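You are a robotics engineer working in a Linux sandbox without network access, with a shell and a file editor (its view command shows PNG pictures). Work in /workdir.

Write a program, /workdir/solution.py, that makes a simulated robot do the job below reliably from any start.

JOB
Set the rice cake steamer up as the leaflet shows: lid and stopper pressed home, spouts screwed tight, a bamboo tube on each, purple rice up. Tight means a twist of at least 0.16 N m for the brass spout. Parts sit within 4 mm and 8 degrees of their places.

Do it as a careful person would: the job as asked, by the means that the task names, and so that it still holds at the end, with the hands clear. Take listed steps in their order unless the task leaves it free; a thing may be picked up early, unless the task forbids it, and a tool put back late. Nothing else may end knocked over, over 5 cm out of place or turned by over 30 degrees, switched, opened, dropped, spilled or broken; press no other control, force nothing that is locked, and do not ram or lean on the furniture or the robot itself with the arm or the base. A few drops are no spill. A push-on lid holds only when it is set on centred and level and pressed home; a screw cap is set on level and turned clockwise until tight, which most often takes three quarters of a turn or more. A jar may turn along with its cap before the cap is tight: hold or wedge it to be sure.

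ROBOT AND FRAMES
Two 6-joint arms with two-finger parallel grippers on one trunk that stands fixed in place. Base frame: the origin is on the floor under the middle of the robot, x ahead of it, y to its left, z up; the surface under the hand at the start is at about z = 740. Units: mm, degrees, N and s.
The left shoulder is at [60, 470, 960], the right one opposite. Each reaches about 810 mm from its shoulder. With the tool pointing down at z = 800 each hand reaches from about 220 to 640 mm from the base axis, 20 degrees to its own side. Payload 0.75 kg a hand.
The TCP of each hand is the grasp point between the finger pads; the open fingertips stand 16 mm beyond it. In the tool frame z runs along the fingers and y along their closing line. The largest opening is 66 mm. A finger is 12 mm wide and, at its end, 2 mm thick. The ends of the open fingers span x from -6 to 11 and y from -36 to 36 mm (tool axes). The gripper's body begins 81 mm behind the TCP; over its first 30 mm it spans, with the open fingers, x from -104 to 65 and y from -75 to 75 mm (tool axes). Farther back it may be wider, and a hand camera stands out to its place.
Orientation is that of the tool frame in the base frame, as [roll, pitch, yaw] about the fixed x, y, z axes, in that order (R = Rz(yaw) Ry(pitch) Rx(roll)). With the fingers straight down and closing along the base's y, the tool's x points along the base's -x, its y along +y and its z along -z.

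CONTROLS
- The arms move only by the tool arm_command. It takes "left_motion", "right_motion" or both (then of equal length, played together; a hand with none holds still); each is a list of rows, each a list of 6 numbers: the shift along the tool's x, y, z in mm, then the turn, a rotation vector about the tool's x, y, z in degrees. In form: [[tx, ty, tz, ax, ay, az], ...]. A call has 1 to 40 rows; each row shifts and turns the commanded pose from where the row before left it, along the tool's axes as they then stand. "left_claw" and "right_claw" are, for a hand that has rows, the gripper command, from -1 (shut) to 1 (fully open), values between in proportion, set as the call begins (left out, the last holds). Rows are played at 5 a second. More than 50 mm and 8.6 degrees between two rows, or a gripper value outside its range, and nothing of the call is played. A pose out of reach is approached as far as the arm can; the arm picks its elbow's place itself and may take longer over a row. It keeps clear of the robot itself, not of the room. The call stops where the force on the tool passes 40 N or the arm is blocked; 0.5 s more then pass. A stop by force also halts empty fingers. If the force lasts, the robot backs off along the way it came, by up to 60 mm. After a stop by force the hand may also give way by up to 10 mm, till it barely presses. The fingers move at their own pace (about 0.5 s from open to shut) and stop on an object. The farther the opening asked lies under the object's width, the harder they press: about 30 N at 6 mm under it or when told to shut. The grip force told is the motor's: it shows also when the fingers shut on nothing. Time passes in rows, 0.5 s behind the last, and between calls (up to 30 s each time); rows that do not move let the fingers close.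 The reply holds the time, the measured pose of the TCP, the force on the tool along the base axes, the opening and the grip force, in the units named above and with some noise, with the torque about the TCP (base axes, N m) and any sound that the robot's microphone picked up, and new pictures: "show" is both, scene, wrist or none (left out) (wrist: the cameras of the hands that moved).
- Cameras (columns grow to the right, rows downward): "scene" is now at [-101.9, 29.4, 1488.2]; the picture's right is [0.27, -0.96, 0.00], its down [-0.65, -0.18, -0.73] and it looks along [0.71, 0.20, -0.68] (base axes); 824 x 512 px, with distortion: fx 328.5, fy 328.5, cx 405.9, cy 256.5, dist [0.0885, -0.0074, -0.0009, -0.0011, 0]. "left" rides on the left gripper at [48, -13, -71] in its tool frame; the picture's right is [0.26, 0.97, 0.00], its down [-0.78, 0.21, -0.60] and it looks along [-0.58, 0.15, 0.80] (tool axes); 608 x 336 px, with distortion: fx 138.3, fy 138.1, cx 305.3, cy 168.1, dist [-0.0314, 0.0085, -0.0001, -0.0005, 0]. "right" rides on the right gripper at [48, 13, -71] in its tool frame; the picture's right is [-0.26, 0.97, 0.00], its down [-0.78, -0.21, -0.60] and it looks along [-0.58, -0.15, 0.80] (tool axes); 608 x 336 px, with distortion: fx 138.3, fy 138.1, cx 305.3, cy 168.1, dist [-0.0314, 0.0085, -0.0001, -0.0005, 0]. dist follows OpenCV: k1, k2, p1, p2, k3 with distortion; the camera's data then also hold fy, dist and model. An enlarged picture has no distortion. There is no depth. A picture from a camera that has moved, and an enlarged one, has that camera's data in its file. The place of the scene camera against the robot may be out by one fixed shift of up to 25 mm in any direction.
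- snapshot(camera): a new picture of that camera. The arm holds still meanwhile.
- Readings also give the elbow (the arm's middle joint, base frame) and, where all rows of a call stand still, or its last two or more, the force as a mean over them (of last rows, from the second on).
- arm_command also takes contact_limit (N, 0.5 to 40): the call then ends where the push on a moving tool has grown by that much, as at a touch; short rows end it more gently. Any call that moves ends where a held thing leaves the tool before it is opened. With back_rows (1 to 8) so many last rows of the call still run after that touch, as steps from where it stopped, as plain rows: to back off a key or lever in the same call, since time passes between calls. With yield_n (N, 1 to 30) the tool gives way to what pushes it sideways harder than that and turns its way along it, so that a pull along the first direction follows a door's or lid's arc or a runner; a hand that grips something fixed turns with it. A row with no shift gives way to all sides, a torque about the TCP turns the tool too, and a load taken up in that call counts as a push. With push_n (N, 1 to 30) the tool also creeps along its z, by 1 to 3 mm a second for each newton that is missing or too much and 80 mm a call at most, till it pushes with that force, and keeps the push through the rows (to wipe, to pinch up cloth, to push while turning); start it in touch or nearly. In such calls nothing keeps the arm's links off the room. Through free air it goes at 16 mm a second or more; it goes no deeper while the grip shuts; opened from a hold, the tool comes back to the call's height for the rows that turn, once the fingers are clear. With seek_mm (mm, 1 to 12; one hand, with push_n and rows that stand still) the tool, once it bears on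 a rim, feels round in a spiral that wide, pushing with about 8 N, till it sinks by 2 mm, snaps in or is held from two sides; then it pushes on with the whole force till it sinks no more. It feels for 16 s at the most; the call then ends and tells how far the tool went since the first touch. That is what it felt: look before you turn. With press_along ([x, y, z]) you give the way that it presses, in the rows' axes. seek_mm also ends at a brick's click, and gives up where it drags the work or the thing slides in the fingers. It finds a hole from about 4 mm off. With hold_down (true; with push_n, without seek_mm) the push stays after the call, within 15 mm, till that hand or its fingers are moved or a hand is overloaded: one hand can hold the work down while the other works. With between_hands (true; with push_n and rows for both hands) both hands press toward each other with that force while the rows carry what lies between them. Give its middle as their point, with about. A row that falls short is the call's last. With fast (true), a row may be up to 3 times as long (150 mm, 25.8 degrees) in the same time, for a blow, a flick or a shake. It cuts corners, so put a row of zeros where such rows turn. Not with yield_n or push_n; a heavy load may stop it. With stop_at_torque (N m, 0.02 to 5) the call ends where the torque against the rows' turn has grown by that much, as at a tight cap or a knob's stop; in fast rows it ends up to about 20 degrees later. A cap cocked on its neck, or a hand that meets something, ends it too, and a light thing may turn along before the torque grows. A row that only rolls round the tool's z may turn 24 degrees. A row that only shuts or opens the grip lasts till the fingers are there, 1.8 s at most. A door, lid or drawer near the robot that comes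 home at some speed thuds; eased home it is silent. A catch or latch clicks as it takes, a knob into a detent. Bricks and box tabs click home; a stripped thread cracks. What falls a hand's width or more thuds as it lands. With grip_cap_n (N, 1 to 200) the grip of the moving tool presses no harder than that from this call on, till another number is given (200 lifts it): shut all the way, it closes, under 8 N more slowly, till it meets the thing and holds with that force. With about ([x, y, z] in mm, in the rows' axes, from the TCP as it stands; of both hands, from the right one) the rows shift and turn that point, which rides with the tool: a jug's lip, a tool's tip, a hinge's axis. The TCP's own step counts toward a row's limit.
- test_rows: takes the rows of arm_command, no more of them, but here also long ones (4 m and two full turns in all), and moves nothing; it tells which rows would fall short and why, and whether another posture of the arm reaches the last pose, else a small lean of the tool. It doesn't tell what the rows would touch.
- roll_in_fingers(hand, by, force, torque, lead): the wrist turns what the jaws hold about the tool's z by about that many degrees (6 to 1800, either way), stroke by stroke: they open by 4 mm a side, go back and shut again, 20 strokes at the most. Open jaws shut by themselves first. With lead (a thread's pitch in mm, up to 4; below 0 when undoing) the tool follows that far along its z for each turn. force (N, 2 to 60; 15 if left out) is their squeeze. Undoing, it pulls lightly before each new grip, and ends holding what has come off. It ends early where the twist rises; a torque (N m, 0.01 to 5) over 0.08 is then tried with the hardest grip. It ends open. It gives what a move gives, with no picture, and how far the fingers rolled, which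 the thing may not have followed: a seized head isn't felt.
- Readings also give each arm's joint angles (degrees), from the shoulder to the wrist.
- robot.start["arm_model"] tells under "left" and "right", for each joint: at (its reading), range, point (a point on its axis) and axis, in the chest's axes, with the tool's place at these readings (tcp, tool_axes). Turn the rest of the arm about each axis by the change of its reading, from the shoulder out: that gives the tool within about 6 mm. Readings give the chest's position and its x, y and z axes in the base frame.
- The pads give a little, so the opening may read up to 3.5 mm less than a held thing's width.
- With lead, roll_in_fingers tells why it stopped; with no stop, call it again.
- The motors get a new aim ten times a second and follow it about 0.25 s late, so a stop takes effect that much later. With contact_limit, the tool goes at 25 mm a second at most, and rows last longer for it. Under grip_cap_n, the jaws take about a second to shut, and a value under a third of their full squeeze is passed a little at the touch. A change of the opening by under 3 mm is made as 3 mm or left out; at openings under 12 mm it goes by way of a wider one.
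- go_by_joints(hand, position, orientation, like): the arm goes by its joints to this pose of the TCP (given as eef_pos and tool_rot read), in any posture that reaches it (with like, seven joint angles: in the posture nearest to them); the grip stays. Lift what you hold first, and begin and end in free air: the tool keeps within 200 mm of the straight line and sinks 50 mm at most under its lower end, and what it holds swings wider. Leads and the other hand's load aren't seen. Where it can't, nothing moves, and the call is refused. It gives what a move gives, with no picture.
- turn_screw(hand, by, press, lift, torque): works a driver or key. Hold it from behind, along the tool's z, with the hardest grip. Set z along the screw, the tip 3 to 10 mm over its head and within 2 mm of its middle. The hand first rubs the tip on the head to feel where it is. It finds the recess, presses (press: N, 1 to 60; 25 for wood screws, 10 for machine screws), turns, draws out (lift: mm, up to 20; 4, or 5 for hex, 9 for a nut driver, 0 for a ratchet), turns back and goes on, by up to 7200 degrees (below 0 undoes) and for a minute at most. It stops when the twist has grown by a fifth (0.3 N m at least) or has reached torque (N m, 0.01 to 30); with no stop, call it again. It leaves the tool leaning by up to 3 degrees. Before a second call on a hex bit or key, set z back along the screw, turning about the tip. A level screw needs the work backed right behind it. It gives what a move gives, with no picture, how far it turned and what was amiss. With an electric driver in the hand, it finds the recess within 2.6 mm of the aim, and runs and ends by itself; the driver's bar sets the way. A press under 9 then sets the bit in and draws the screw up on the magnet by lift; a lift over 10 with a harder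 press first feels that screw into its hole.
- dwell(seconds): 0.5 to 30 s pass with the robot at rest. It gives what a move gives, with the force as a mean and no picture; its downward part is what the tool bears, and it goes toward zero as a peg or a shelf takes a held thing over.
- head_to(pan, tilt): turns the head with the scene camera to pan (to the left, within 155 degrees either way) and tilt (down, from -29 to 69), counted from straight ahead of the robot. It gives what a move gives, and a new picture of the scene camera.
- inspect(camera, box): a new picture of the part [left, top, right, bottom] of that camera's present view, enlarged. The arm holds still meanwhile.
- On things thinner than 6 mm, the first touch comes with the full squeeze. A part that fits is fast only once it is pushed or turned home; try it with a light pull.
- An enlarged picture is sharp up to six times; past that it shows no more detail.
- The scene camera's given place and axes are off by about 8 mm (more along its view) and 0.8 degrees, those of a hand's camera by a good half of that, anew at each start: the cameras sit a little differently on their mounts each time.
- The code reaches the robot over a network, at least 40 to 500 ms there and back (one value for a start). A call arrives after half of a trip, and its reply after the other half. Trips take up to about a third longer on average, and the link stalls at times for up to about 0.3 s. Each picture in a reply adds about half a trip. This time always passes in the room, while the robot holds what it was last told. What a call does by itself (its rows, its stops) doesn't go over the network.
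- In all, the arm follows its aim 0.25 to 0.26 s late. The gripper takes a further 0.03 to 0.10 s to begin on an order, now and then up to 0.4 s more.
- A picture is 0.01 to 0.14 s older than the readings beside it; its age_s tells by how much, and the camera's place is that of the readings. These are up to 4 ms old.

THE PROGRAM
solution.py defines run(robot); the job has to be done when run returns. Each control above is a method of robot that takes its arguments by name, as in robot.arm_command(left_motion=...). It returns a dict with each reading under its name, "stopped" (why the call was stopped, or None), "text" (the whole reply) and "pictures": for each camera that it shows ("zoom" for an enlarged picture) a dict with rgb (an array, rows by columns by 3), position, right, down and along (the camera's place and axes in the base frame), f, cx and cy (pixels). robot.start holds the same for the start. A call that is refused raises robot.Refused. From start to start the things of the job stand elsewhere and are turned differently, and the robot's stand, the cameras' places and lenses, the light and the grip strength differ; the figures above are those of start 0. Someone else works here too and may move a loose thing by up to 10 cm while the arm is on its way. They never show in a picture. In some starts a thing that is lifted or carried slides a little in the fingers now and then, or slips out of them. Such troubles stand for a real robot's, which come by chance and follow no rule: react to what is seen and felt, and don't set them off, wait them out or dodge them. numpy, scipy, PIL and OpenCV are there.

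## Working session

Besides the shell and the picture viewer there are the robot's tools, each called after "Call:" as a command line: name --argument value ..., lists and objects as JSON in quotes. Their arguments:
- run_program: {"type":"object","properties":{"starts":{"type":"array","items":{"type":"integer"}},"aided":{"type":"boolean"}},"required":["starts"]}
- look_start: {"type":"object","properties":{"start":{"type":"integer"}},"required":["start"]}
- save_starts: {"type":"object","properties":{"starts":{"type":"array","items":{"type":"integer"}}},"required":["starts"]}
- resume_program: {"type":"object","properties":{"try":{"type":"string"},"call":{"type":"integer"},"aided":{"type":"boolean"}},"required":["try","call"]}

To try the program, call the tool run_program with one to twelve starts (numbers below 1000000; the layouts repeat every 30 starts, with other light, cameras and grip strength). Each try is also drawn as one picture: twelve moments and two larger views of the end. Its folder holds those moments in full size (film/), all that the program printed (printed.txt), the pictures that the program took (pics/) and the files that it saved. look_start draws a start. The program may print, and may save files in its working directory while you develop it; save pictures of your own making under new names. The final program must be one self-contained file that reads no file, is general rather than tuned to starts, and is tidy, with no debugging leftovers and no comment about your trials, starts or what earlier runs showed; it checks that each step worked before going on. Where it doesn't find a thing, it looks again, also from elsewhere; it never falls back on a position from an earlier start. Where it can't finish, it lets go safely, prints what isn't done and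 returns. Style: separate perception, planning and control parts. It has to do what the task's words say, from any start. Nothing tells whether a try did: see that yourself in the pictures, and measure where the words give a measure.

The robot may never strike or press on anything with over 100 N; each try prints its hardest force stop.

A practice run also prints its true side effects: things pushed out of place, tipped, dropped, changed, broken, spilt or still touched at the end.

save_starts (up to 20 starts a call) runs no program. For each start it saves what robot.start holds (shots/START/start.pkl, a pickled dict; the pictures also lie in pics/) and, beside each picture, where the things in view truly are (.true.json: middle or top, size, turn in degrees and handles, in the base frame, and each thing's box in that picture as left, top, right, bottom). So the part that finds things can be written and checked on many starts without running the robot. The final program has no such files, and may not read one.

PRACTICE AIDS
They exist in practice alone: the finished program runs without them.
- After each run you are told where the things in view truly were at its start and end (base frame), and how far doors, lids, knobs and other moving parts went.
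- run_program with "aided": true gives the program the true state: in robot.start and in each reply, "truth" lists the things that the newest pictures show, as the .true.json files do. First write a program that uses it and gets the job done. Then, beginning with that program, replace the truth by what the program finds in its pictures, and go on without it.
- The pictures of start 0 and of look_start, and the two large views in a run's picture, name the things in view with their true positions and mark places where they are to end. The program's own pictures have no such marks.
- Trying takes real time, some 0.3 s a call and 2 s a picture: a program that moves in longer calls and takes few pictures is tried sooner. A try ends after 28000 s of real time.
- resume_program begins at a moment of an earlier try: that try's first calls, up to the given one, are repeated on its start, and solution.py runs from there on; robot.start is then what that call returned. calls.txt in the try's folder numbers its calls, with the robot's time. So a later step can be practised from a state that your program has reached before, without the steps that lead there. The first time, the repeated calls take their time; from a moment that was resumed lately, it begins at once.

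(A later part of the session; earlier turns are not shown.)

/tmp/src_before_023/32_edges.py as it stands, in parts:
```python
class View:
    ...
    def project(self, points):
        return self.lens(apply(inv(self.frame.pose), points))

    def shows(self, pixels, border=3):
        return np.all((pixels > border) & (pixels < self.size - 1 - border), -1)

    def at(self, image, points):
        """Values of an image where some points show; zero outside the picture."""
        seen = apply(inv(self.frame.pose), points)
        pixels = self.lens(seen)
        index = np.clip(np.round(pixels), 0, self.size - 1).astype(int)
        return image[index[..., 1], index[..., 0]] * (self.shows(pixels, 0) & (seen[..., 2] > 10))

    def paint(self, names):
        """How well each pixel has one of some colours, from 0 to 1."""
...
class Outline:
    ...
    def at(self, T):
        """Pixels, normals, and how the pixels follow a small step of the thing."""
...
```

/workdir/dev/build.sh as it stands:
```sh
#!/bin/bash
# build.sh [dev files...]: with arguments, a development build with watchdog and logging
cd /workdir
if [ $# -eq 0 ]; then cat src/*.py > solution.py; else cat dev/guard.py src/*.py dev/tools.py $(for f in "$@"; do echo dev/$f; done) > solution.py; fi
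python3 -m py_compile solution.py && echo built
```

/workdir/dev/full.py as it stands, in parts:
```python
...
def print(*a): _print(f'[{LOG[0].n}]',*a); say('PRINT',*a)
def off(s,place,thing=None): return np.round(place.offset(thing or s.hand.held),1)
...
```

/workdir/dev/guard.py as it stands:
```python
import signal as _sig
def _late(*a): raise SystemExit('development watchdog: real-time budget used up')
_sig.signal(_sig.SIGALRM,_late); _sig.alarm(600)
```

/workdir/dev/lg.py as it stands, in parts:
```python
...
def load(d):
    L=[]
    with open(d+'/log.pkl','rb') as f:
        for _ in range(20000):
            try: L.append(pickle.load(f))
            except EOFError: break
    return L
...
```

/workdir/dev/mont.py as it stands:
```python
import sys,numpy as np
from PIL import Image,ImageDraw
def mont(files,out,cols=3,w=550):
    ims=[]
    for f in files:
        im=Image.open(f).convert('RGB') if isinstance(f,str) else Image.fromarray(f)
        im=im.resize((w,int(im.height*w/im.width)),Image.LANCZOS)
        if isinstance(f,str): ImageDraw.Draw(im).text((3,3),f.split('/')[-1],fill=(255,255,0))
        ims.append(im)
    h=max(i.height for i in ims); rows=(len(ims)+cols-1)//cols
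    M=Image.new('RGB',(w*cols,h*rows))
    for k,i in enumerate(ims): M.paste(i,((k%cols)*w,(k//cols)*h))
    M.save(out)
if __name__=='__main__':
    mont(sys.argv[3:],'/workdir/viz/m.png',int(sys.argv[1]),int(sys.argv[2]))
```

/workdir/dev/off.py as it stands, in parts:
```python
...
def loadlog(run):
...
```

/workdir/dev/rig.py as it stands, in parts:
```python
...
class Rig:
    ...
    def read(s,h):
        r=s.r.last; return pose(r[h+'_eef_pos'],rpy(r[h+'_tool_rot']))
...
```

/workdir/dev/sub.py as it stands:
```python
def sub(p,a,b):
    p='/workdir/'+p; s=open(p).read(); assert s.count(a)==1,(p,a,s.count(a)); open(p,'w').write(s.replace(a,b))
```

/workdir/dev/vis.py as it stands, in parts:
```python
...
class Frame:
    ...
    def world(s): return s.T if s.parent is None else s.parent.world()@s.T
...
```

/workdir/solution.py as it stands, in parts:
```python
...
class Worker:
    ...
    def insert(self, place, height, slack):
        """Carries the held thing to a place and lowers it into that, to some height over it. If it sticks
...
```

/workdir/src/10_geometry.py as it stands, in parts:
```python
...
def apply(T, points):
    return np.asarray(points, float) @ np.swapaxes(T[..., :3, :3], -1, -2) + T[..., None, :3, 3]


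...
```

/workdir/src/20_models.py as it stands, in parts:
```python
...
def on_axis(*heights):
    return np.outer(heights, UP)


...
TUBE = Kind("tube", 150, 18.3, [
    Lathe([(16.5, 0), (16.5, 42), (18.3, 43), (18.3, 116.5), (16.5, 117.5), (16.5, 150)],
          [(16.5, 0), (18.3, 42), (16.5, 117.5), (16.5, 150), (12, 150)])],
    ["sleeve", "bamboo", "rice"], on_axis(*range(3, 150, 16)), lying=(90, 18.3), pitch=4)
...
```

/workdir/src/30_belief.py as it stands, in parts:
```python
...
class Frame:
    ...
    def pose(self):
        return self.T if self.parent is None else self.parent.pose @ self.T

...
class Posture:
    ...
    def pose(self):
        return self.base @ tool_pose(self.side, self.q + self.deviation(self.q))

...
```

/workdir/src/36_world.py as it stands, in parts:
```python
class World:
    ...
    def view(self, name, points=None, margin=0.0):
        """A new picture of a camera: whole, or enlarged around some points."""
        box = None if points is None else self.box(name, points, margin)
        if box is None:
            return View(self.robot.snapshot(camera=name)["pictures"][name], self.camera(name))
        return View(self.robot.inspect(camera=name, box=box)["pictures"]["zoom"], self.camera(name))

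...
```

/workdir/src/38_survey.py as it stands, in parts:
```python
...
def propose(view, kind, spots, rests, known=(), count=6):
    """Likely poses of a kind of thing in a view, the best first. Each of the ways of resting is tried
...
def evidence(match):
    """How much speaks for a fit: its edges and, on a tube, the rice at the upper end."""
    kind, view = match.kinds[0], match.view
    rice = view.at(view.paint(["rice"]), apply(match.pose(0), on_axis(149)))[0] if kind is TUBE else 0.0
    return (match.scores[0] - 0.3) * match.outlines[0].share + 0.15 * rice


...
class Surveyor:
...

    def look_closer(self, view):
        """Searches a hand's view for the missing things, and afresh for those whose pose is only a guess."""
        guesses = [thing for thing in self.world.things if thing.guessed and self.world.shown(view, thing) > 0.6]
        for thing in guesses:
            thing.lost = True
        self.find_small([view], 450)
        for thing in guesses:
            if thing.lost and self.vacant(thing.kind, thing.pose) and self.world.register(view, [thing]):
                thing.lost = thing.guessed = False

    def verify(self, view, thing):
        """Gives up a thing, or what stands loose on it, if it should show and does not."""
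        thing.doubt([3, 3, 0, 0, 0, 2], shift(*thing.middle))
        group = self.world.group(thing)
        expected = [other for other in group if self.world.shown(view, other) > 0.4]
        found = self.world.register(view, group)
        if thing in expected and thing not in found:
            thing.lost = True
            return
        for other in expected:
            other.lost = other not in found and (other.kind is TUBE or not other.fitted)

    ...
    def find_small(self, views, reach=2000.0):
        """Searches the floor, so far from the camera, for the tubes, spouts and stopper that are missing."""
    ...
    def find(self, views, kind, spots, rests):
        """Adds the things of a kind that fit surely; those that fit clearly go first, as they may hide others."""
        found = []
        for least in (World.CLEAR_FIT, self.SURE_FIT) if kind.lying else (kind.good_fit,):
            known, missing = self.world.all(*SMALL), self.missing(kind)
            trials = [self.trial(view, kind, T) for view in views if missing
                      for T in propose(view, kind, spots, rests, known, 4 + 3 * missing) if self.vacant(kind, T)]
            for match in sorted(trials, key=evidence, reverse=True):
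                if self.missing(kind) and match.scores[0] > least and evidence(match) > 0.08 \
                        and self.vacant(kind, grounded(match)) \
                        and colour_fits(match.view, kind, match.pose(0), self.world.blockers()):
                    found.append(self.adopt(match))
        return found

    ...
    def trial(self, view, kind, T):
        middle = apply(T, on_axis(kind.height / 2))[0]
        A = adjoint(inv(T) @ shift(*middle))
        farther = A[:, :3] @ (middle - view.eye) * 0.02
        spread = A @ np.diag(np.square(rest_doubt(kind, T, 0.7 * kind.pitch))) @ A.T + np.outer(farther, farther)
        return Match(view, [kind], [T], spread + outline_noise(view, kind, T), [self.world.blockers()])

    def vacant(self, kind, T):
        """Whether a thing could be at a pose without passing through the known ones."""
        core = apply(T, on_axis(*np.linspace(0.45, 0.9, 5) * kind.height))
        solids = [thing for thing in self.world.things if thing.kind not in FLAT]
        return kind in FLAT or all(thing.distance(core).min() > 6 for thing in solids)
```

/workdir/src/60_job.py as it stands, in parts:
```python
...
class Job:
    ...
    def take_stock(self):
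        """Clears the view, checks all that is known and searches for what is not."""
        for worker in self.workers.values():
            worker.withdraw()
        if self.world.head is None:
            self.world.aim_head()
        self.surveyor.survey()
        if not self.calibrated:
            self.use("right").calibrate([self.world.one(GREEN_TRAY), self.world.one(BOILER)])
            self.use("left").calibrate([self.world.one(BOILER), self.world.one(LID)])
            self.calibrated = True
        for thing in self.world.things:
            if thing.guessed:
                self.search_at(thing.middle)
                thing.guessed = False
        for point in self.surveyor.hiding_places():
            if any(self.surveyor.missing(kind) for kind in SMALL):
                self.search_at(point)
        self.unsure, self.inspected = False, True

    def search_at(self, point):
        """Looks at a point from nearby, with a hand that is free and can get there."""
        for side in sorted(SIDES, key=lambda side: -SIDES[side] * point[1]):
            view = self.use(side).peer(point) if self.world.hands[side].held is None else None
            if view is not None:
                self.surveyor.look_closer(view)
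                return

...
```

```bash
cd /workdir && for r in 027_start46 027_start30 027_start33 027_start36 027_start39 027_start40 026_start48 026_start32; do ( ck=$(ls runs/$r | grep ck_job | sed 's/ck_job_//;s/.pkl//' | sort -n | head -1); calls=$(python3 - <<E
import pickle
f=open('/workdir/runs/$r/log.pkl','rb'); out=[]
for n in range($ck+1):
    a,kw,d=pickle.load(f)
    if a=='snapshot' and kw['camera']!='scene': out.append(n)
print(*out)
E
); timeout 550 python3 dev/e2.py $r $ck $calls > /tmp/e2_$r.txt 2>&1 ) & done; wait; nproc; tail -n 30 /tmp/e2_*.txt
```

```text
2
==> /tmp/e2_026_start32.txt <==
   fallback
19 right 22s
   tube  [ 555. -144.  820.] 0 -4 -> [ 558. -141.  819.] 0 55 true [550.0, -135.0, 819.0] 0 90.0
   tube  [ 591. -287.  819.] 0 10 -> [ 593. -288.  819.] 180 -98 true [588.0, -277.0, 819.0] 0 166.0
   tube  [ 440. -294.  820.] 0 8 -> [ 441. -294.  820.] 0 13 true [438.0, -286.0, 819.0] 0 -49.0
   spout  [ 429. -142.  764.] 0 -38 -> [ 430. -142.  764.] 0 -89 true [425.0, -135.0, 764.0] 0 90.0
   spout  [ 660. -234.  753.] 102 42 -> [ 662. -235.  753.] 103 -102 true [655.0, -223.0, 753.0] 102 43.0
   fallback
21 right 15s
   tube  [ 555. -144.  820.] 0 -4 -> [ 557. -145.  819.] 0 5 true [550.0, -135.0, 819.0] 0 90.0
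   spout  [ 429. -142.  764.] 0 -38 -> [ 429. -143.  764.] 0 32 true [425.0, -135.0, 764.0] 0 90.0
   spout  [ 660. -234.  753.] 102 42 -> [ 660. -235.  753.] 101 44 true [655.0, -223.0, 753.0] 102 43.0
   stopper lost [583. 343. 759.] 0 -9 -> [583. 343. 759.] 0 -9 true [571.0, 350.0, 758.0] 0 0.0
   fallback
25 left 2s
   stopper  [583. 343. 759.] 0 -9 -> [583. 343. 759.] 0 -135 true [571.0, 350.0, 758.0] 0 0.0
27 left 2s
   stopper  [583. 343. 759.] 0 -9 -> [584. 342. 758.] 0 154 true [571.0, 350.0, 758.0] 0 0.0

==> /tmp/e2_026_start48.txt <==
19 right 13s
   tube  [ 504. -292.  820.] 0 29 -> [ 503. -295.  819.] 0 138 true [489.0, -294.0, 819.0] 0 154.0
   tube  [ 571. -356.  819.] 0 14 -> [ 570. -358.  819.] 0 87 true [555.0, -355.0, 819.0] 0 -159.0
   spout  [ 508. -224.  756.] 102 170 -> [ 507. -228.  757.] 103 167 true [493.0, -227.0, 757.0] 102 169.0
   spout  [ 662. -266.  753.] 102 103 -> [ 435. -191.  764.] 180 25 true [425.0, -185.0, 764.0] 0 90.0
   spout lost [ 439. -183.  764.] 0 6 -> [ 439. -183.  764.] 0 6 true [425.0, -185.0, 764.0] 0 90.0
21 right 15s
   tube  [ 504. -292.  820.] 0 29 -> [ 504. -293.  819.] 0 -122 true [489.0, -294.0, 819.0] 0 154.0
   spout  [ 508. -224.  756.] 102 170 -> [ 532. -229.  757.] 100 -11 true [493.0, -227.0, 757.0] 102 169.0
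   spout  [ 662. -266.  753.] 102 103 -> [ 439. -182.  764.] 0 -14 true [425.0, -185.0, 764.0] 0 90.0
   spout  [ 439. -183.  764.] 0 6 -> [ 504. -217.  764.] 180 173 true [493.0, -227.0, 757.0] 102 169.0
   fallback
25 left 3s
   spout  [ 662. -266.  753.] 102 103 -> [ 663. -266.  753.] 102 103 true [647.0, -268.0, 753.0] 102 102.0
   stopper  [583. 307. 759.] 1 140 -> [584. 309. 759.] 0 -147 true [571.0, 300.0, 758.0] 0 157.0
27 left 2s
   stopper  [583. 307. 759.] 1 140 -> [583. 307. 758.] 0 152 true [571.0, 300.0, 758.0] 0 157.0

==> /tmp/e2_027_start30.txt <==
19 right 23s
   tube  [ 458. -287.  819.] 1 -8 -> [ 547. -222.  819.] 0 179 true [541.0, -229.0, 819.0] 0 79.0
   tube  [ 555. -128.  819.] 0 -8 -> [ 557. -126.  819.] 0 -173 true [550.0, -135.0, 819.0] 0 90.0
   tube  [ 546. -223.  819.] 0 -18 -> [ 550. -257.  762.] 90 -135 true [541.0, -229.0, 819.0] 0 79.0
   spout  [ 454. -234.  757.] 101 179 -> [ 431. -127.  757.] 103 -107 true [425.0, -135.0, 764.0] 0 90.0
   spout  [ 429. -129.  764.] 0 -67 -> [ 465. -246.  757.] 104 -71 true [449.0, -240.0, 757.0] 102 178.0
21 right 4s
   tube  [ 555. -128.  819.] 0 -8 -> [ 555. -128.  819.] 0 -134 true [550.0, -135.0, 819.0] 0 90.0
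   fallback
25 left 2s
   stopper  [572. 455. 759.] 0 -157 -> [572. 455. 759.] 0 -153 true [571.0, 446.0, 758.0] 0 57.0
27 left 2s
   stopper  [572. 455. 759.] 0 -157 -> [573. 454. 758.] 0 153 true [571.0, 446.0, 758.0] 0 57.0

==> /tmp/e2_027_start33.txt <==
19 right 13s
   tube  [ 607. -257.  820.] 0 75 -> [ 610. -257.  819.] 179 -39 true [604.0, -250.0, 819.0] 0 -7.0
   tube  [ 544. -197.  820.] 0 91 -> [ 547. -195.  819.] 0 -171 true [543.0, -191.0, 819.0] 0 98.0
   tube  [ 507. -333.  820.] 0 -4 -> [ 509. -333.  819.] 0 48 true [507.0, -326.0, 819.0] 0 -45.0
   spout  [ 378. -263.  758.] 102 112 -> [ 379. -263.  757.] 100 114 true [378.0, -258.0, 757.0] 102 113.0
   spout  [ 420. -212.  764.] 0 14 -> [ 420. -215.  764.] 0 -83 true [419.0, -208.0, 764.0] 0 98.0
   fallback
21 right 10s
   tube  [ 544. -197.  820.] 0 91 -> [ 544. -197.  819.] 0 -108 true [543.0, -191.0, 819.0] 0 98.0
   stopper lost [597. 371. 759.] 1 -176 -> [597. 371. 759.] 1 -176 true [587.0, 372.0, 758.0] 0 -157.0
   fallback
25 left 2s
   stopper  [597. 371. 759.] 1 -176 -> [598. 371. 759.] 1 -177 true [587.0, 372.0, 758.0] 0 -157.0
27 left 2s
   stopper  [597. 371. 759.] 1 -176 -> [598. 369. 758.] 0 160 true [587.0, 372.0, 758.0] 0 -157.0

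==> /tmp/e2_027_start36.txt <==
   fallback
   fallback
   fallback
19 right 25s
   tube  [ 453. -174.  819.] 0 -11 -> [ 455. -171.  819.] 0 -120 true [447.0, -172.0, 819.0] 0 93.0
   tube  [ 349. -260.  820.] 0 19 -> [ 349. -260.  820.] 0 21 true [344.0, -259.0, 819.0] 0 82.0
   tube  [ 458. -343.  819.] 0 -9 -> [ 459. -343.  819.] 0 -5 true [454.0, -340.0, 819.0] 0 167.0
   spout  [ 406. -327.  755.] 102 -59 -> [ 406. -329.  757.] 101 -61 true [401.0, -327.0, 757.0] 102 46.0
   stopper lost [531. 358. 759.] 0 179 -> [531. 358. 759.] 0 179 true [521.0, 359.0, 758.0] 0 -112.0
   fallback
21 right 14s
   tube  [ 453. -174.  819.] 0 -11 -> [ 454. -174.  819.] 0 -18 true [447.0, -172.0, 819.0] 0 93.0
   spout  [ 510. -308.  757.] 102 2 -> [ 511. -308.  757.] 102 2 true [505.0, -304.0, 757.0] 101 -35.0
   stopper lost [531. 358. 759.] 0 179 -> [531. 358. 759.] 0 179 true [521.0, 359.0, 758.0] 0 -112.0
   fallback
25 left 8s
   spout  [ 328. -179.  764.] 0 137 -> [ 325. -171.  764.] 0 8 true [322.0, -178.0, 764.0] 0 93.0
   stopper  [531. 358. 759.] 0 179 -> [531. 358. 759.] 0 -176 true [521.0, 359.0, 758.0] 0 -112.0
27 left 2s
   stopper  [531. 358. 759.] 0 179 -> [532. 357. 758.] 0 -179 true [521.0, 359.0, 758.0] 0 -112.0

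==> /tmp/e2_027_start39.txt <==
19 right 14s
   tube  [ 435. -218.  819.] 0 -24 -> [ 460. -324.  819.] 0 25 true [449.0, -325.0, 819.0] 0 8.0
   tube  [ 361. -348.  819.] 0 64 -> [ 436. -214.  819.] 0 -15 true [426.0, -217.0, 819.0] 0 87.0
   tube  [ 458. -326.  819.] 0 24 -> [ 382. -350.  819.] 179 134 true [352.0, -348.0, 819.0] 0 163.0
   spout  [ 310. -211.  764.] 0 132 -> [ 308. -210.  764.] 0 -162 true [301.0, -211.0, 764.0] 0 87.0
   spout  [ 357. -262.  757.] 101 78 -> [ 459. -267.  757.] 101 107 true [450.0, -267.0, 757.0] 102 111.0
   spout lost [ 460. -269.  757.] 101 111 -> [ 460. -269.  757.] 101 111 true [450.0, -267.0, 757.0] 102 111.0
   fallback
21 right 5s
   tube  [ 435. -218.  819.] 0 -24 -> [ 436. -217.  819.] 0 -103 true [426.0, -217.0, 819.0] 0 87.0
   stopper lost [535. 374. 758.] 1 -170 -> [535. 374. 758.] 1 -170 true [524.0, 373.0, 758.0] 0 -93.0
   fallback
   fallback
25 left 2s
   spout  [ 310. -211.  764.] 0 132 -> [ 310. -211.  764.] 0 -173 true [301.0, -211.0, 764.0] 0 87.0
   stopper  [535. 374. 758.] 1 -170 -> [535. 374. 758.] 1 -174 true [524.0, 373.0, 758.0] 0 -93.0
   fallback
27 left 2s
   spout  [ 357. -262.  757.] 101 78 -> [ 358. -262.  757.] 101 78 true [348.0, -261.0, 757.0] 102 79.0
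   stopper  [535. 374. 758.] 1 -170 -> [536. 374. 758.] 0 166 true [524.0, 373.0, 758.0] 0 -93.0

==> /tmp/e2_027_start40.txt <==
   fallback
19 right 12s
   tube  [ 477. -303.  820.] 1 -6 -> [ 641. -266.  815.] 179 -20 true [635.0, -266.0, 815.0] 0 -163.0
   tube  [ 638. -265.  815.] 0 4 -> [ 478. -304.  819.] 0 36 true [474.0, -303.0, 819.0] 0 -161.0
   spout  [ 413. -196.  764.] 0 -73 -> [ 409. -199.  764.] 180 40 true [412.0, -196.0, 764.0] 0 94.0
   spout  [ 469. -234.  757.] 101 62 -> [ 469. -234.  757.] 101 62 true [468.0, -234.0, 757.0] 102 61.0
   fallback
21 right 17s
   tube  [ 539. -186.  819.] 1 -17 -> [ 539. -187.  819.] 0 -56 true [536.0, -188.0, 819.0] 0 94.0
   tube  [ 638. -265.  815.] 0 4 -> [ 637. -264.  815.] 0 -99 true [635.0, -266.0, 815.0] 0 -163.0
   spout  [ 413. -196.  764.] 0 -73 -> [ 465. -232.  757.] 101 59 true [468.0, -234.0, 757.0] 102 61.0
   spout  [ 469. -234.  757.] 101 62 -> [ 412. -196.  764.] 0 -29 true [412.0, -196.0, 764.0] 0 94.0
   spout  [ 600. -341.  757.] 103 105 -> [ 600. -342.  757.] 103 105 true [599.0, -342.0, 757.0] 102 105.0
   fallback
25 left 3s
   tube  [ 638. -265.  815.] 0 4 -> [ 638. -265.  815.] 0 4 true [635.0, -266.0, 815.0] 0 -163.0
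   stopper  [567. 344. 758.] 0 143 -> [567. 345. 758.] 0 -145 true [567.0, 339.0, 758.0] 0 96.0
   fallback
27 left 2s
   stopper  [567. 344. 758.] 0 143 -> [567. 344. 758.] 0 143 true [567.0, 339.0, 758.0] 0 96.0

==> /tmp/e2_027_start46.txt <==
20 right 13s
   tube  [ 560. -186.  819.] 0 -3 -> [ 499. -227.  819.] 0 156 true [489.0, -227.0, 819.0] 0 -63.0
   tube  [ 499. -227.  820.] 0 37 -> [ 562. -186.  819.] 0 106 true [550.0, -185.0, 819.0] 0 90.0
   tube  [ 666. -365.  815.] 179 175 -> [ 658. -362.  815.] 0 83 true [643.0, -356.0, 815.0] 0 86.0
   spout  [ 505. -341.  756.] 102 160 -> [ 434. -187.  764.] 0 -104 true [425.0, -185.0, 764.0] 0 90.0
   spout  [ 348. -319.  754.] 101 -97 -> [ 348. -319.  753.] 101 -95 true [339.0, -318.0, 753.0] 102 -73.0
   spout  [ 435. -186.  764.] 0 27 -> [ 504. -342.  757.] 103 155 true [495.0, -338.0, 757.0] 101 -161.0
   fallback
22 right 16s
   tube  [ 560. -186.  819.] 0 -3 -> [ 562. -186.  819.] 0 -30 true [550.0, -185.0, 819.0] 0 90.0
   tube  [ 499. -227.  820.] 0 37 -> [ 498. -228.  819.] 0 -25 true [489.0, -227.0, 819.0] 0 -63.0
   spout  [ 435. -186.  764.] 0 27 -> [ 435. -186.  764.] 0 47 true [425.0, -185.0, 764.0] 0 90.0
   stopper lost [611. 354. 758.] 0 -159 -> [611. 354. 758.] 0 -158 true [601.0, 354.0, 758.0] 0 -9.0
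   fallback
26 left 2s
   stopper  [611. 354. 758.] 0 -159 -> [611. 354. 758.] 0 -157 true [601.0, 354.0, 758.0] 0 -9.0
28 left 2s
   stopper  [611. 354. 758.] 0 -159 -> [612. 353. 758.] 0 174 true [601.0, 354.0, 758.0] 0 -9.0
```

```bash
cd /workdir && cat > /tmp/ed.py <<'E'
exec(open('/workdir/dev/sub.py').read())
s=open('src/38_survey.py').read()
a=s.index('    def look_closer'); b=s.index('    def verify')
open('src/38_survey.py','w').write(s[:a]+s[b:])
sub('src/38_survey.py','''            trials = [self.trial(view, kind, T) for view in views if missing
                      for T in propose(view, kind, spots, rests, known, 4 + 3 * missing) if self.vacant(kind, T)]
''','''            guesses = [thing.pose for thing in self.world.known if thing.kind is kind and thing.lost and thing.guessed]
            trials = [self.trial(view, kind, T) for view in views if missing
                      for T in guesses + propose(view, kind, spots, rests, known, 4 + 3 * missing)
                      if self.vacant(kind, T)]
''')
sub('src/38_survey.py','''    kind, view = match.kinds[0], match.view
    rice = view.at(view.paint(["rice"]), apply(match.pose(0), on_axis(149)))[0] if kind is TUBE else 0.0
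    return (match.scores[0] - 0.3) * match.outlines[0].share + 0.15 * rice
''','''    view, mouth, rice = match.view, apply(match.pose(0), on_axis(TUBE.height - 1)), 0.0
    if match.kinds[0] is TUBE:
        rice = view.at(view.paint(["rice"]), mouth)[0] if view.shows(view.project(mouth))[0] else 0.5
    return (match.scores[0] - 0.3) * match.outlines[0].share + 0.15 * rice
''')
sub('src/60_job.py','''                self.search_at(thing.middle)
''','''                self.search_at(thing.middle, thing)
''')
sub('src/60_job.py','''    def search_at(self, point):
        """Looks at a point from nearby, with a hand that is free and can get there."""
''','''    def search_at(self, point, guess=None):
        """Searches round a point with the camera of a free hand. A thing that is only guessed has to be found anew."""
''')
sub('src/60_job.py','''                self.surveyor.look_closer(view)
''','''                if guess is not None:
                    guess.lost = True
                self.surveyor.find_small([view], 450)
''')
E
python3 /tmp/ed.py; dev/build.sh full.py; (timeout 500 python3 dev/p2.py 0 16 2>&1 | tail -5); cat dev/p1.py | head -30
```

```text
built
  File "/workdir/dev/p2.py", line 16, in <module>
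    st,_,seed=arg.partition(':'); w,p=mk(st); L,R=w.hands.values(); lid,bo=w.one(LID),w.one(BOILER); t0=time.process_time(); out=[]
                                      ~~^^^^
  File "<string>", line 9, in mk
FileNotFoundError: [Errno 2] No such file or directory: '/workdir/viz/found0.pkl'
# offline planning on detected layouts
exec(open('/workdir/dev/off.py').read())
import time
KINDS={k.name:k for k in Surveyor.CENSUS}
class Rob: start=pickle.load(open('/workdir/shots/0/start.pkl','rb'))
def mk(st):
    w=World(Rob)
    for s,h in w.hands.items(): h.note(shift(290,450*SIDES[s],1060)@tool_down(),66)
    for n,T in pickle.load(open(f'/workdir/viz/found{st}.pkl','rb')): w.add(KINDS[n],T,[1]*6)
    return w,Planner(w)
def desc(pl):
    if not pl: return 'NONE'
    T=pl.thing.pose@pl.grasp; g=pl.grip
    return f"{pl.cost:.1f}:p{180-lean(g.tool):.0f}r{int(g.tool[2,0]>0)}h{g.height:.0f}"
if __name__=='__main__':
  for st in sys.argv[1:]:
    w,p=mk(st); L,R=w.hands.values(); lid,bo=w.one(LID),w.one(BOILER); t0=time.process_time(); out=[]
    studs=np.c_[STUDS,[12]*3]
    opts=[(p.boiler_move(apply(bo.pose@rz(a),studs)),a) for a in (0,60)]; (move,c),a=min(opts,key=lambda o:o[0][1])
    pl=p.plan(L,lid,Place(bo,shift(z=LID_SEAT)@rz(a+np.array([0,120,240])),9.5)); out.append('lid '+desc(pl))
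    lid.T=bo.pose@shift(z=LID_SEAT)@rz(a); lid.attach(bo); bo.T=shift(*move)@bo.T
    out.append(f"move {move} c{c:.1f} far {norm(apply(lid.pose,studs)[:,:2]-shoulder('left')[:2]).max():.0f} R{norm(bo.middle[:2]-shoulder('right')[:2]):.0f} in{p.inside_table(bo.middle[None])[0]:.0f}")
    stage=(rz([30,150,270])@shift(52,0,LID_TOP)); stage=stage[norm((lid.pose@stage)[:,:2,3]-shoulder('left')[:2])<UPRIGHT_REACH+5]
    place=Place(lid,(stage[:,None]@rz(ALL_ROUND)).reshape(-1,4,4)); todo=w.all(SPOUT)
    for k in np.argsort(norm(apply(lid.pose,studs)-shoulder('right')))[::-1]:
        if not todo: break
        pl=min(p.plan(R,s,place) for s in todo); sp=pl.thing or todo[0]; out.append('sp '+desc(pl))
        if not pl:
            out.append('['+' '.join(desc(p.plan(R,sp,place,ignore=[t])) for t in w.all(TUBE))+' all:'+desc(p.plan(R,sp,place,ignore=w.all(TUBE)))+' any:'+desc(p.plan(R,sp))+f' {sp.middle.round()} {bearing(sp.pose[:3,2]):.0f}]')
        todo.remove(sp); sp.T=lid.pose@shift(*studs[k])
```

Call:
run_program --starts '[30,46,61,65,67,71,77]' --aided true

```text
start 30: the program ran to its end; ended at 1374 s after 685 calls; force stops 0; side effects: none; picture: runs/028_start30/film.png
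truly, at the start (base frame, mm): steamer boiler middle [518.0, 73.0, 792.0], turned -46.0 degrees; bamboo tube middle [550.0, -135.0, 819.0], turned 90.0 degrees; bamboo tube middle [452.0, -292.0, 819.0], turned -22.0 degrees; bamboo tube middle [541.0, -229.0, 819.0], turned 79.0 degrees; steamer lid middle [459.0, 338.0, 765.0], turned 16.0 degrees; cork stopper middle [571.0, 446.0, 758.0], turned 57.0 degrees; brass spout middle [425.0, -135.0, 764.0], turned 90.0 degrees; brass spout middle [449.0, -240.0, 757.0], turned 178.0 degrees; brass spout middle [604.0, -282.0, 757.0], turned -92.0 degrees; green tray middle [490.0, -205.0, 751.0], turned -90.0 degrees
truly, at the end (base frame, mm): steamer boiler middle [418.0, 100.0, 793.0], turned -44.0 degrees; bamboo tube middle [379.0, 60.0, 936.0], turned 125.0 degrees; bamboo tube middle [403.0, 153.0, 936.0], turned 84.0 degrees; bamboo tube middle [471.0, 86.0, 936.0], turned 66.0 degrees; steamer lid middle [418.0, 100.0, 857.0], turned -104.0 degrees; cork stopper middle [418.0, 100.0, 880.0], turned 12.0 degrees; brass spout middle [403.0, 153.0, 869.0], turned 102.0 degrees; brass spout middle [471.0, 86.0, 869.0], turned -74.0 degrees; brass spout middle [379.0, 60.0, 869.0], turned -63.0 degrees; blue tray middle [494.0, 399.0, 747.0], turned -66.0 degrees
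[237] Setback: the spout is not as it was in the fingers
[266] Setback: the right arm was stopped: stopped in row 8 (right hand): the held thing left the tool; the commanded pose is now the measured one
[685] The steamer is set up.

start 46: the program ran to its end; ended at 1252 s after 620 calls; force stops 0; side effects: none; picture: runs/028_start46/film.png
truly, at the start (base frame, mm): steamer boiler middle [477.0, 33.0, 792.0], turned 139.0 degrees; bamboo tube middle [550.0, -185.0, 819.0], turned 90.0 degrees; bamboo tube middle [643.0, -356.0, 815.0], turned 86.0 degrees; bamboo tube middle [489.0, -227.0, 819.0], turned -63.0 degrees; steamer lid middle [458.0, 323.0, 765.0], turned 165.0 degrees; cork stopper middle [601.0, 354.0, 758.0], turned -9.0 degrees; brass spout middle [425.0, -185.0, 764.0], turned 90.0 degrees; brass spout middle [495.0, -338.0, 757.0], turned -161.0 degrees; brass spout middle [339.0, -318.0, 753.0], turned -73.0 degrees; green tray middle [490.0, -255.0, 751.0], turned -90.0 degrees; blue tray middle [491.0, 359.0, 747.0], turned -100.0 degrees
truly, at the end (base frame, mm): steamer boiler middle [403.0, 97.0, 793.0], turned 143.0 degrees; bamboo tube middle [457.0, 91.0, 936.0], turned 144.0 degrees; bamboo tube middle [370.0, 53.0, 936.0], turned 140.0 degrees; bamboo tube middle [381.0, 148.0, 936.0], turned -80.0 degrees; steamer lid middle [403.0, 97.0, 857.0], turned 143.0 degrees; cork stopper middle [403.0, 97.0, 880.0], turned -47.0 degrees; brass spout middle [381.0, 148.0, 869.0], turned 117.0 degrees; brass spout middle [457.0, 91.0, 869.0], turned -85.0 degrees; brass spout middle [370.0, 53.0, 869.0], turned -123.0 degrees; blue tray middle [491.0, 359.0, 747.0], turned -100.0 degrees; green tray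 middle [492.0, -255.0, 751.0], turned -90.0 degrees
[620] The steamer is set up.

start 61: the program ran to its end; ended at 1352 s after 597 calls; force stops 0; side effects: none; picture: runs/028_start61/film.png
truly, at the start (base frame, mm): steamer boiler middle [531.0, 62.0, 792.0], turned 153.0 degrees; bamboo tube middle [550.0, -135.0, 819.0], turned 90.0 degrees; bamboo tube middle [519.0, -206.0, 819.0], turned -164.0 degrees; bamboo tube middle [337.0, -308.0, 815.0], turned 13.0 degrees; steamer lid middle [429.0, 352.0, 764.0], turned -87.0 degrees; cork stopper middle [556.0, 368.0, 758.0], turned -73.0 degrees; brass spout middle [425.0, -135.0, 764.0], turned 90.0 degrees; brass spout middle [457.0, -214.0, 757.0], turned -105.0 degrees; brass spout middle [495.0, -284.0, 757.0], turned 136.0 degrees; green tray middle [490.0, -205.0, 751.0], turned -90.0 degrees; blue tray middle [464.0, 354.0, 747.0], turned -87.0 degrees
truly, at the end (base frame, mm): steamer boiler middle [421.0, 103.0, 793.0], turned 149.0 degrees; bamboo tube middle [392.0, 55.0, 936.0], turned 129.0 degrees; bamboo tube middle [395.0, 151.0, 936.0], turned -176.0 degrees; bamboo tube middle [476.0, 101.0, 936.0], turned -48.0 degrees; steamer lid middle [421.0, 103.0, 857.0], turned 149.0 degrees; cork stopper middle [421.0, 103.0, 880.0], turned -103.0 degrees; brass spout middle [476.0, 101.0, 869.0], turned -175.0 degrees; brass spout middle [395.0, 151.0, 869.0], turned -67.0 degrees; brass spout middle [393.0, 56.0, 869.0], turned -101.0 degrees; blue tray middle [464.0, 354.0, 747.0], turned -87.0 degrees; green tray middle [490.0, -205.0, 751.0], turned -90.0 degrees
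[597] The steamer is set up.

start 65: the program ran to its end; ended at 1238 s after 628 calls; force stops 0; side effects: none; picture: runs/028_start65/film.png
truly, at the start (base frame, mm): steamer boiler middle [476.0, 38.0, 792.0], turned -6.0 degrees; bamboo tube middle [581.0, -181.0, 819.0], turned 88.0 degrees; bamboo tube middle [512.0, -344.0, 819.0], turned -48.0 degrees; bamboo tube middle [631.0, -261.0, 819.0], turned 91.0 degrees; steamer lid middle [406.0, 363.0, 765.0], turned 74.0 degrees; cork stopper middle [532.0, 322.0, 758.0], turned -97.0 degrees; brass spout middle [456.0, -177.0, 764.0], turned 88.0 degrees; brass spout middle [433.0, -228.0, 757.0], turned 49.0 degrees; brass spout middle [451.0, -317.0, 764.0], turned 88.0 degrees; green tray middle [518.0, -249.0, 751.0], turned -92.0 degrees
truly, at the end (base frame, mm): steamer boiler middle [408.0, 93.0, 793.0], turned -2.0 degrees; bamboo tube middle [361.0, 122.0, 936.0], turned 158.0 degrees; bamboo tube middle [456.0, 119.0, 936.0], turned 51.0 degrees; bamboo tube middle [406.0, 38.0, 936.0], turned 140.0 degrees; steamer lid middle [408.0, 93.0, 857.0], turned -62.0 degrees; cork stopper middle [408.0, 93.0, 880.0], turned -129.0 degrees; brass spout middle [456.0, 120.0, 869.0], turned 139.0 degrees; brass spout middle [406.0, 38.0, 869.0], turned 156.0 degrees; brass spout middle [361.0, 122.0, 869.0], turned -145.0 degrees; blue tray middle [461.0, 358.0, 747.0], turned -96.0 degrees; green tray middle [518.0, -249.0, 751.0], turned -92.0 degrees
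[628] The steamer is set up.

start 67: the program ran to its end; ended at 1290 s after 648 calls; force stops 0; side effects: none; picture: runs/028_start67/film.png
truly, at the start (base frame, mm): steamer boiler middle [403.0, 61.0, 792.0], turned 28.0 degrees; bamboo tube middle [434.0, -157.0, 819.0], turned 92.0 degrees; bamboo tube middle [394.0, -238.0, 819.0], turned -35.0 degrees; bamboo tube middle [548.0, -328.0, 815.0], turned 159.0 degrees; steamer lid middle [345.0, 351.0, 764.0], turned -35.0 degrees; cork stopper middle [495.0, 293.0, 758.0], turned 36.0 degrees; brass spout middle [309.0, -161.0, 764.0], turned 92.0 degrees; brass spout middle [300.0, -277.0, 757.0], turned 105.0 degrees; brass spout middle [493.0, -235.0, 757.0], turned -77.0 degrees; blue tray middle [399.0, 357.0, 747.0], turned -103.0 degrees; leaflet middle [694.0, 131.0, 873.0], turned -90.0 degrees; green tray middle [376.0, -229.0, 751.0], turned -88.0 degrees
truly, at the end (base frame, mm): steamer boiler middle [403.0, 66.0, 793.0], turned 26.0 degrees; bamboo tube middle [372.0, 20.0, 936.0], turned 128.0 degrees; bamboo tube middle [379.0, 115.0, 936.0], turned -141.0 degrees; bamboo tube middle [458.0, 61.0, 936.0], turned -117.0 degrees; steamer lid middle [403.0, 66.0, 857.0], turned -94.0 degrees; cork stopper middle [403.0, 66.0, 880.0], turned 2.0 degrees; brass spout middle [458.0, 62.0, 869.0], turned -178.0 degrees; brass spout middle [379.0, 115.0, 869.0], turned 176.0 degrees; brass spout middle [372.0, 20.0, 869.0], turned -70.0 degrees; blue tray middle [399.0, 357.0, 747.0], turned -103.0 degrees; green tray middle [375.0, -230.0, 751.0], turned -88.0 degrees
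[648] The steamer is set up.

start 71: the program ran to its end; ended at 1243 s after 615 calls; force stops 0; side effects: none; picture: runs/028_start71/film.png
truly, at the start (base frame, mm): steamer boiler middle [366.0, 52.0, 792.0], turned 154.0 degrees; bamboo tube middle [450.0, -168.0, 819.0], turned 84.0 degrees; bamboo tube middle [405.0, -246.0, 819.0], turned -111.0 degrees; bamboo tube middle [525.0, -341.0, 815.0], turned -179.0 degrees; steamer lid middle [341.0, 362.0, 764.0], turned -11.0 degrees; cork stopper middle [489.0, 365.0, 758.0], turned -171.0 degrees; brass spout middle [325.0, -155.0, 764.0], turned 84.0 degrees; brass spout middle [315.0, -279.0, 757.0], turned -96.0 degrees; brass spout middle [362.0, -319.0, 757.0], turned 66.0 degrees; green tray middle [383.0, -232.0, 751.0], turned -96.0 degrees; blue tray middle [381.0, 354.0, 747.0], turned -86.0 degrees; leaflet middle [701.0, -48.0, 873.0], turned -102.0 degrees
truly, at the end (base frame, mm): steamer boiler middle [364.0, 57.0, 793.0], turned 154.0 degrees; bamboo tube middle [333.0, 102.0, 936.0], turned 148.0 degrees; bamboo tube middle [419.0, 60.0, 936.0], turned -47.0 degrees; bamboo tube middle [340.0, 7.0, 936.0], turned -120.0 degrees; steamer lid middle [364.0, 57.0, 857.0], turned -86.0 degrees; cork stopper middle [364.0, 57.0, 880.0], turned 154.0 degrees; brass spout middle [419.0, 61.0, 869.0], turned 174.0 degrees; brass spout middle [333.0, 102.0, 869.0], turned -56.0 degrees; brass spout middle [340.0, 7.0, 869.0], turned -74.0 degrees; blue tray middle [381.0, 354.0, 747.0], turned -86.0 degrees; green tray middle [382.0, -232.0, 751.0], turned -96.0 degrees
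[615] The steamer is set up.

start 77: the program ran to its end; ended at 1337 s after 659 calls; force stops 0; side effects: none; picture: runs/028_start77/film.png
truly, at the start (base frame, mm): steamer boiler middle [436.0, 77.0, 792.0], turned 160.0 degrees; bamboo tube middle [490.0, -134.0, 819.0], turned 83.0 degrees; bamboo tube middle [396.0, -179.0, 819.0], turned 116.0 degrees; bamboo tube middle [592.0, -203.0, 815.0], turned -88.0 degrees; steamer lid middle [403.0, 402.0, 764.0], turned -172.0 degrees; cork stopper middle [527.0, 333.0, 758.0], turned 84.0 degrees; brass spout middle [366.0, -118.0, 764.0], turned 83.0 degrees; brass spout middle [445.0, -301.0, 757.0], turned -174.0 degrees; brass spout middle [327.0, -245.0, 757.0], turned -26.0 degrees; green tray middle [422.0, -196.0, 751.0], turned -97.0 degrees; blue tray middle [444.0, 382.0, 747.0], turned -96.0 degrees; leaflet middle [734.0, 187.0, 873.0], turned -83.0 degrees
truly, at the end (base frame, mm): steamer boiler middle [408.0, 99.0, 793.0], turned 158.0 degrees; bamboo tube middle [376.0, 143.0, 936.0], turned 141.0 degrees; bamboo tube middle [463.0, 105.0, 936.0], turned -170.0 degrees; bamboo tube middle [386.0, 49.0, 936.0], turned -40.0 degrees; steamer lid middle [408.0, 99.0, 857.0], turned 156.0 degrees; cork stopper middle [408.0, 99.0, 880.0], turned 58.0 degrees; brass spout middle [463.0, 105.0, 869.0], turned 148.0 degrees; brass spout middle [386.0, 49.0, 869.0], turned -117.0 degrees; brass spout middle [376.0, 144.0, 869.0], turned 167.0 degrees; blue tray middle [444.0, 382.0, 747.0], turned -96.0 degrees; green tray middle [423.0, -193.0, 751.0], turned -96.0 degrees
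[659] The steamer is set up.
```

```bash
cd /workdir; dev/build.sh; awk 'length>120{print FILENAME": "FNR": "length}' src/*.py; python3 -m pyflakes solution.py 2>&1 | head; python3 - <<'E'
import ast,re,collections
src=open('/workdir/solution.py').read(); t=ast.parse(src)
names=collections.Counter(re.findall(r'[A-Za-z_]\w*',src))
for n in ast.walk(t):
    if isinstance(n,(ast.FunctionDef,ast.ClassDef)) and names[n.name]<2: print('unused',n.name)
    if isinstance(n,ast.Name) and isinstance(n.ctx,ast.Store) and names[n.id]<2: print('unused var',n.id,n.lineno)
    if isinstance(n,ast.Attribute) and isinstance(n.ctx,ast.Store) and names[n.attr]<2: print('unused attr',n.attr,n.lineno)
    if isinstance(n,ast.FunctionDef):
        used={x.id for x in ast.walk(n) if isinstance(x,ast.Name) and isinstance(x.ctx,ast.Load)}
        for a in n.args.args:
            if a.arg not in used and a.arg!='self': print('unused arg',n.name,a.arg)
        for x in ast.walk(n):
            if isinstance(x,ast.Name) and isinstance(x.ctx,ast.Store) and x.id not in used and x.id!='_': print('unused local',n.name,x.id)
    if isinstance(n,ast.While): print('WHILE',n.lineno)
E
python3 - <<'E'
import pickle,glob,collections
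c=collections.Counter()
for d in glob.glob('/workdir/runs/02[678]_*'):
    f=open(d+'/log.pkl','rb')
    for _ in range(5000):
        try: n,kw,r=pickle.load(f)
        except EOFError: break
        if r.get('heard'): c[r['heard']]+=1
print(c)
E
python3 - <<'E'
import sys,glob,re
sys.path.insert(0,'/workdir/dev'); from mont import mont
fs=[]
for d in sorted(glob.glob('/workdir/runs/02[678]_*'))[:16]:
    for l in open(d+'/debug.txt'):
        m=re.match(r'\[(\d+) \d+s\]\s+match leaflet:0\.[789]',l)
        if m: fs.append(f'{d}/m{int(m[1]):04d}.png'); break
mont(fs,'/workdir/viz/m.png',4,480)
E
```

```text
built
src/40_planning.py: 57: 122
src/40_planning.py: 203: 122
src/40_planning.py: 224: 129
src/50_control.py: 121: 122
python3.13: No module named pyflakes
unused arg hides eye
unused arg hides grow
unused arg outline eye
unused arg outline step
unused arg hides eye
unused arg hides grow
unused arg outline eye
unused arg outline step
unused arg hides eye
unused arg hides grow
unused __len__
unused __bool__
unused __lt__
Counter({'snap': 37})
```

View /workdir/viz/m.png

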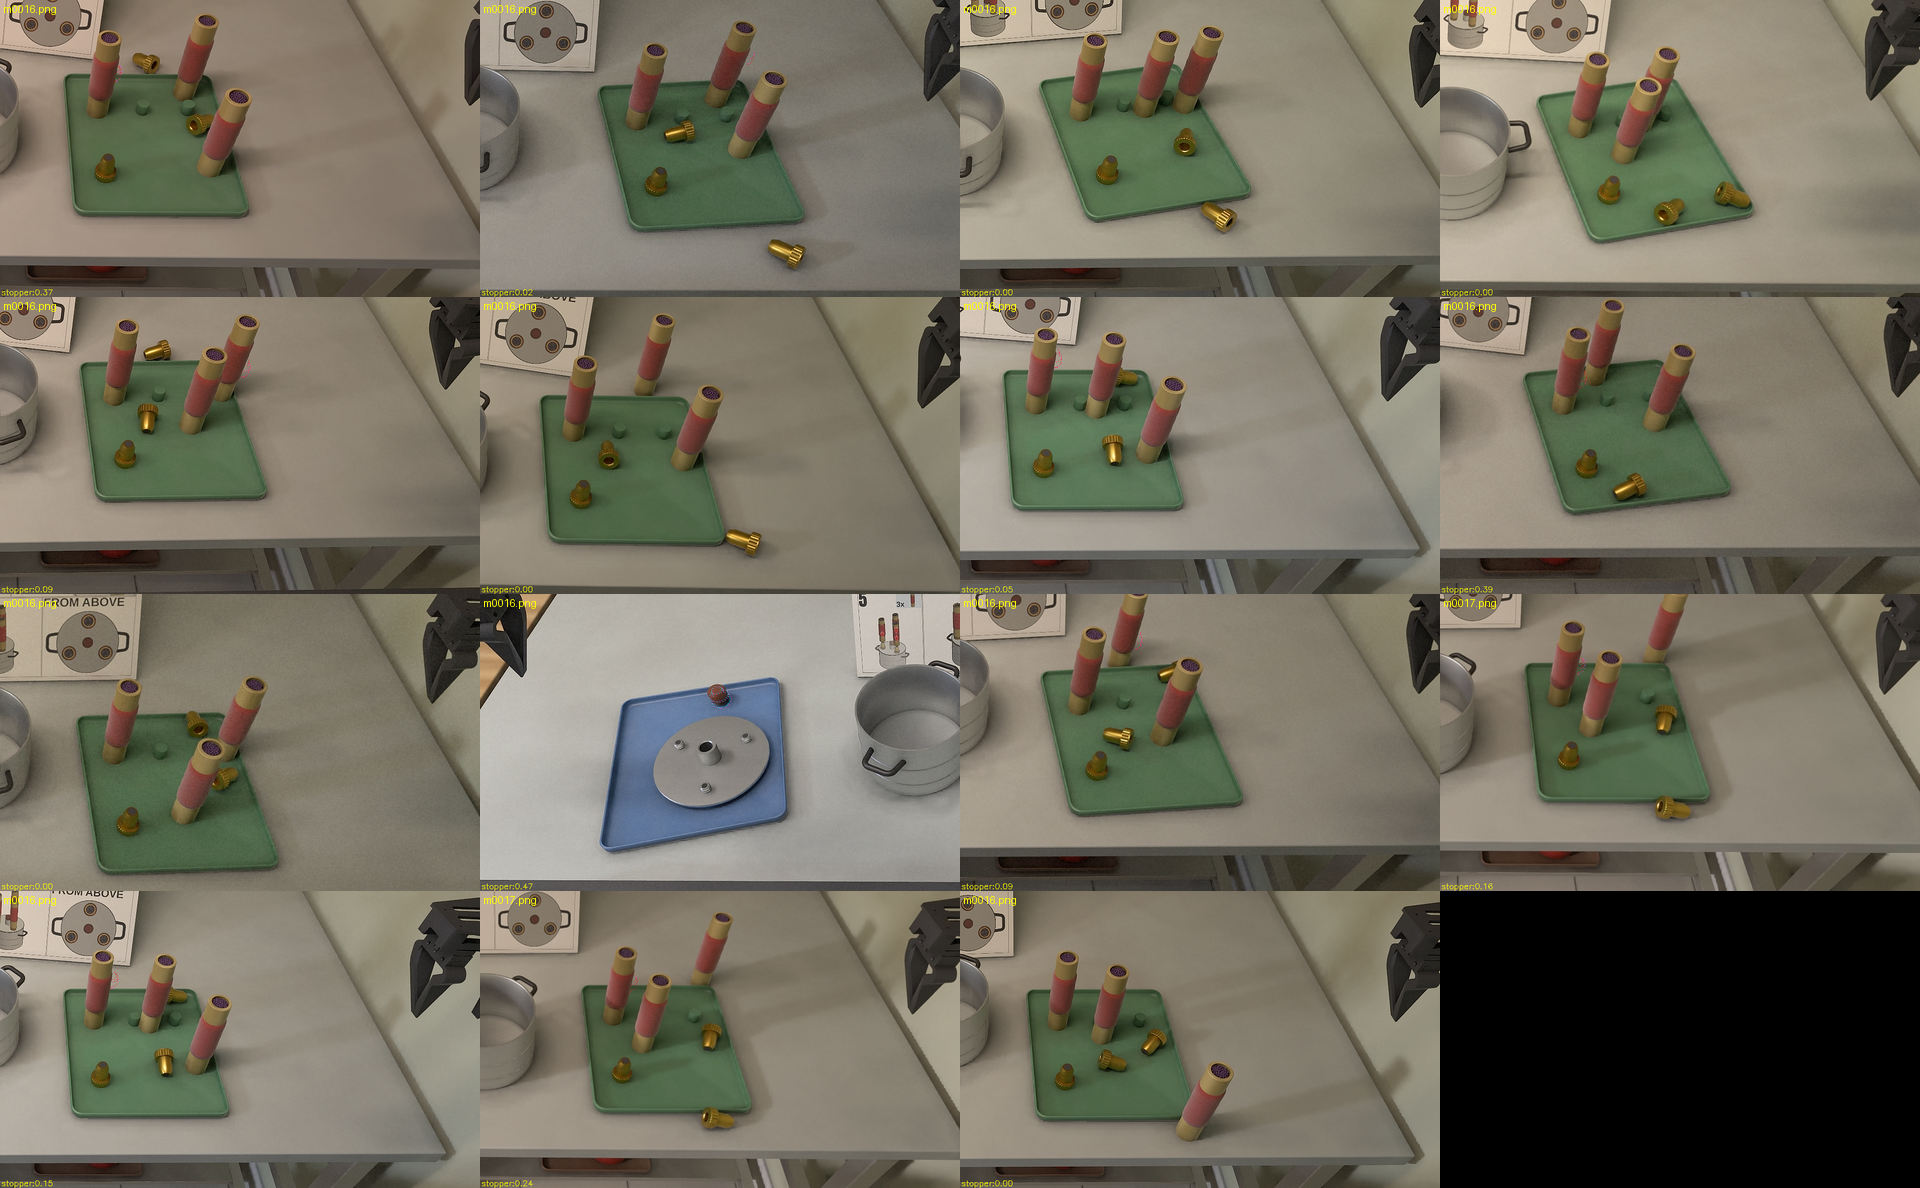

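```bash
cd /workdir && cat > /tmp/lf.py <<'E'
exec(open('/workdir/dev/off.py').read())
import re
from mont import mont
fs=[]
for d in sorted(glob.glob('/workdir/runs/02[678]_*'))[:19]:
    L=loadlog(d)
    for l in open(d+'/debug.txt'):
        m=re.match(r'\[(\d+) \d+s\]\s+match leaflet:0\.[789]',l)
        if m: fs.append(list(L[int(m[1])][2]['pictures'].values())[0]['file']); break
mont(fs[:16],'/workdir/viz/m.png',4,480)
E
timeout 300 python3 /tmp/lf.py
```

```text
(no output)
```

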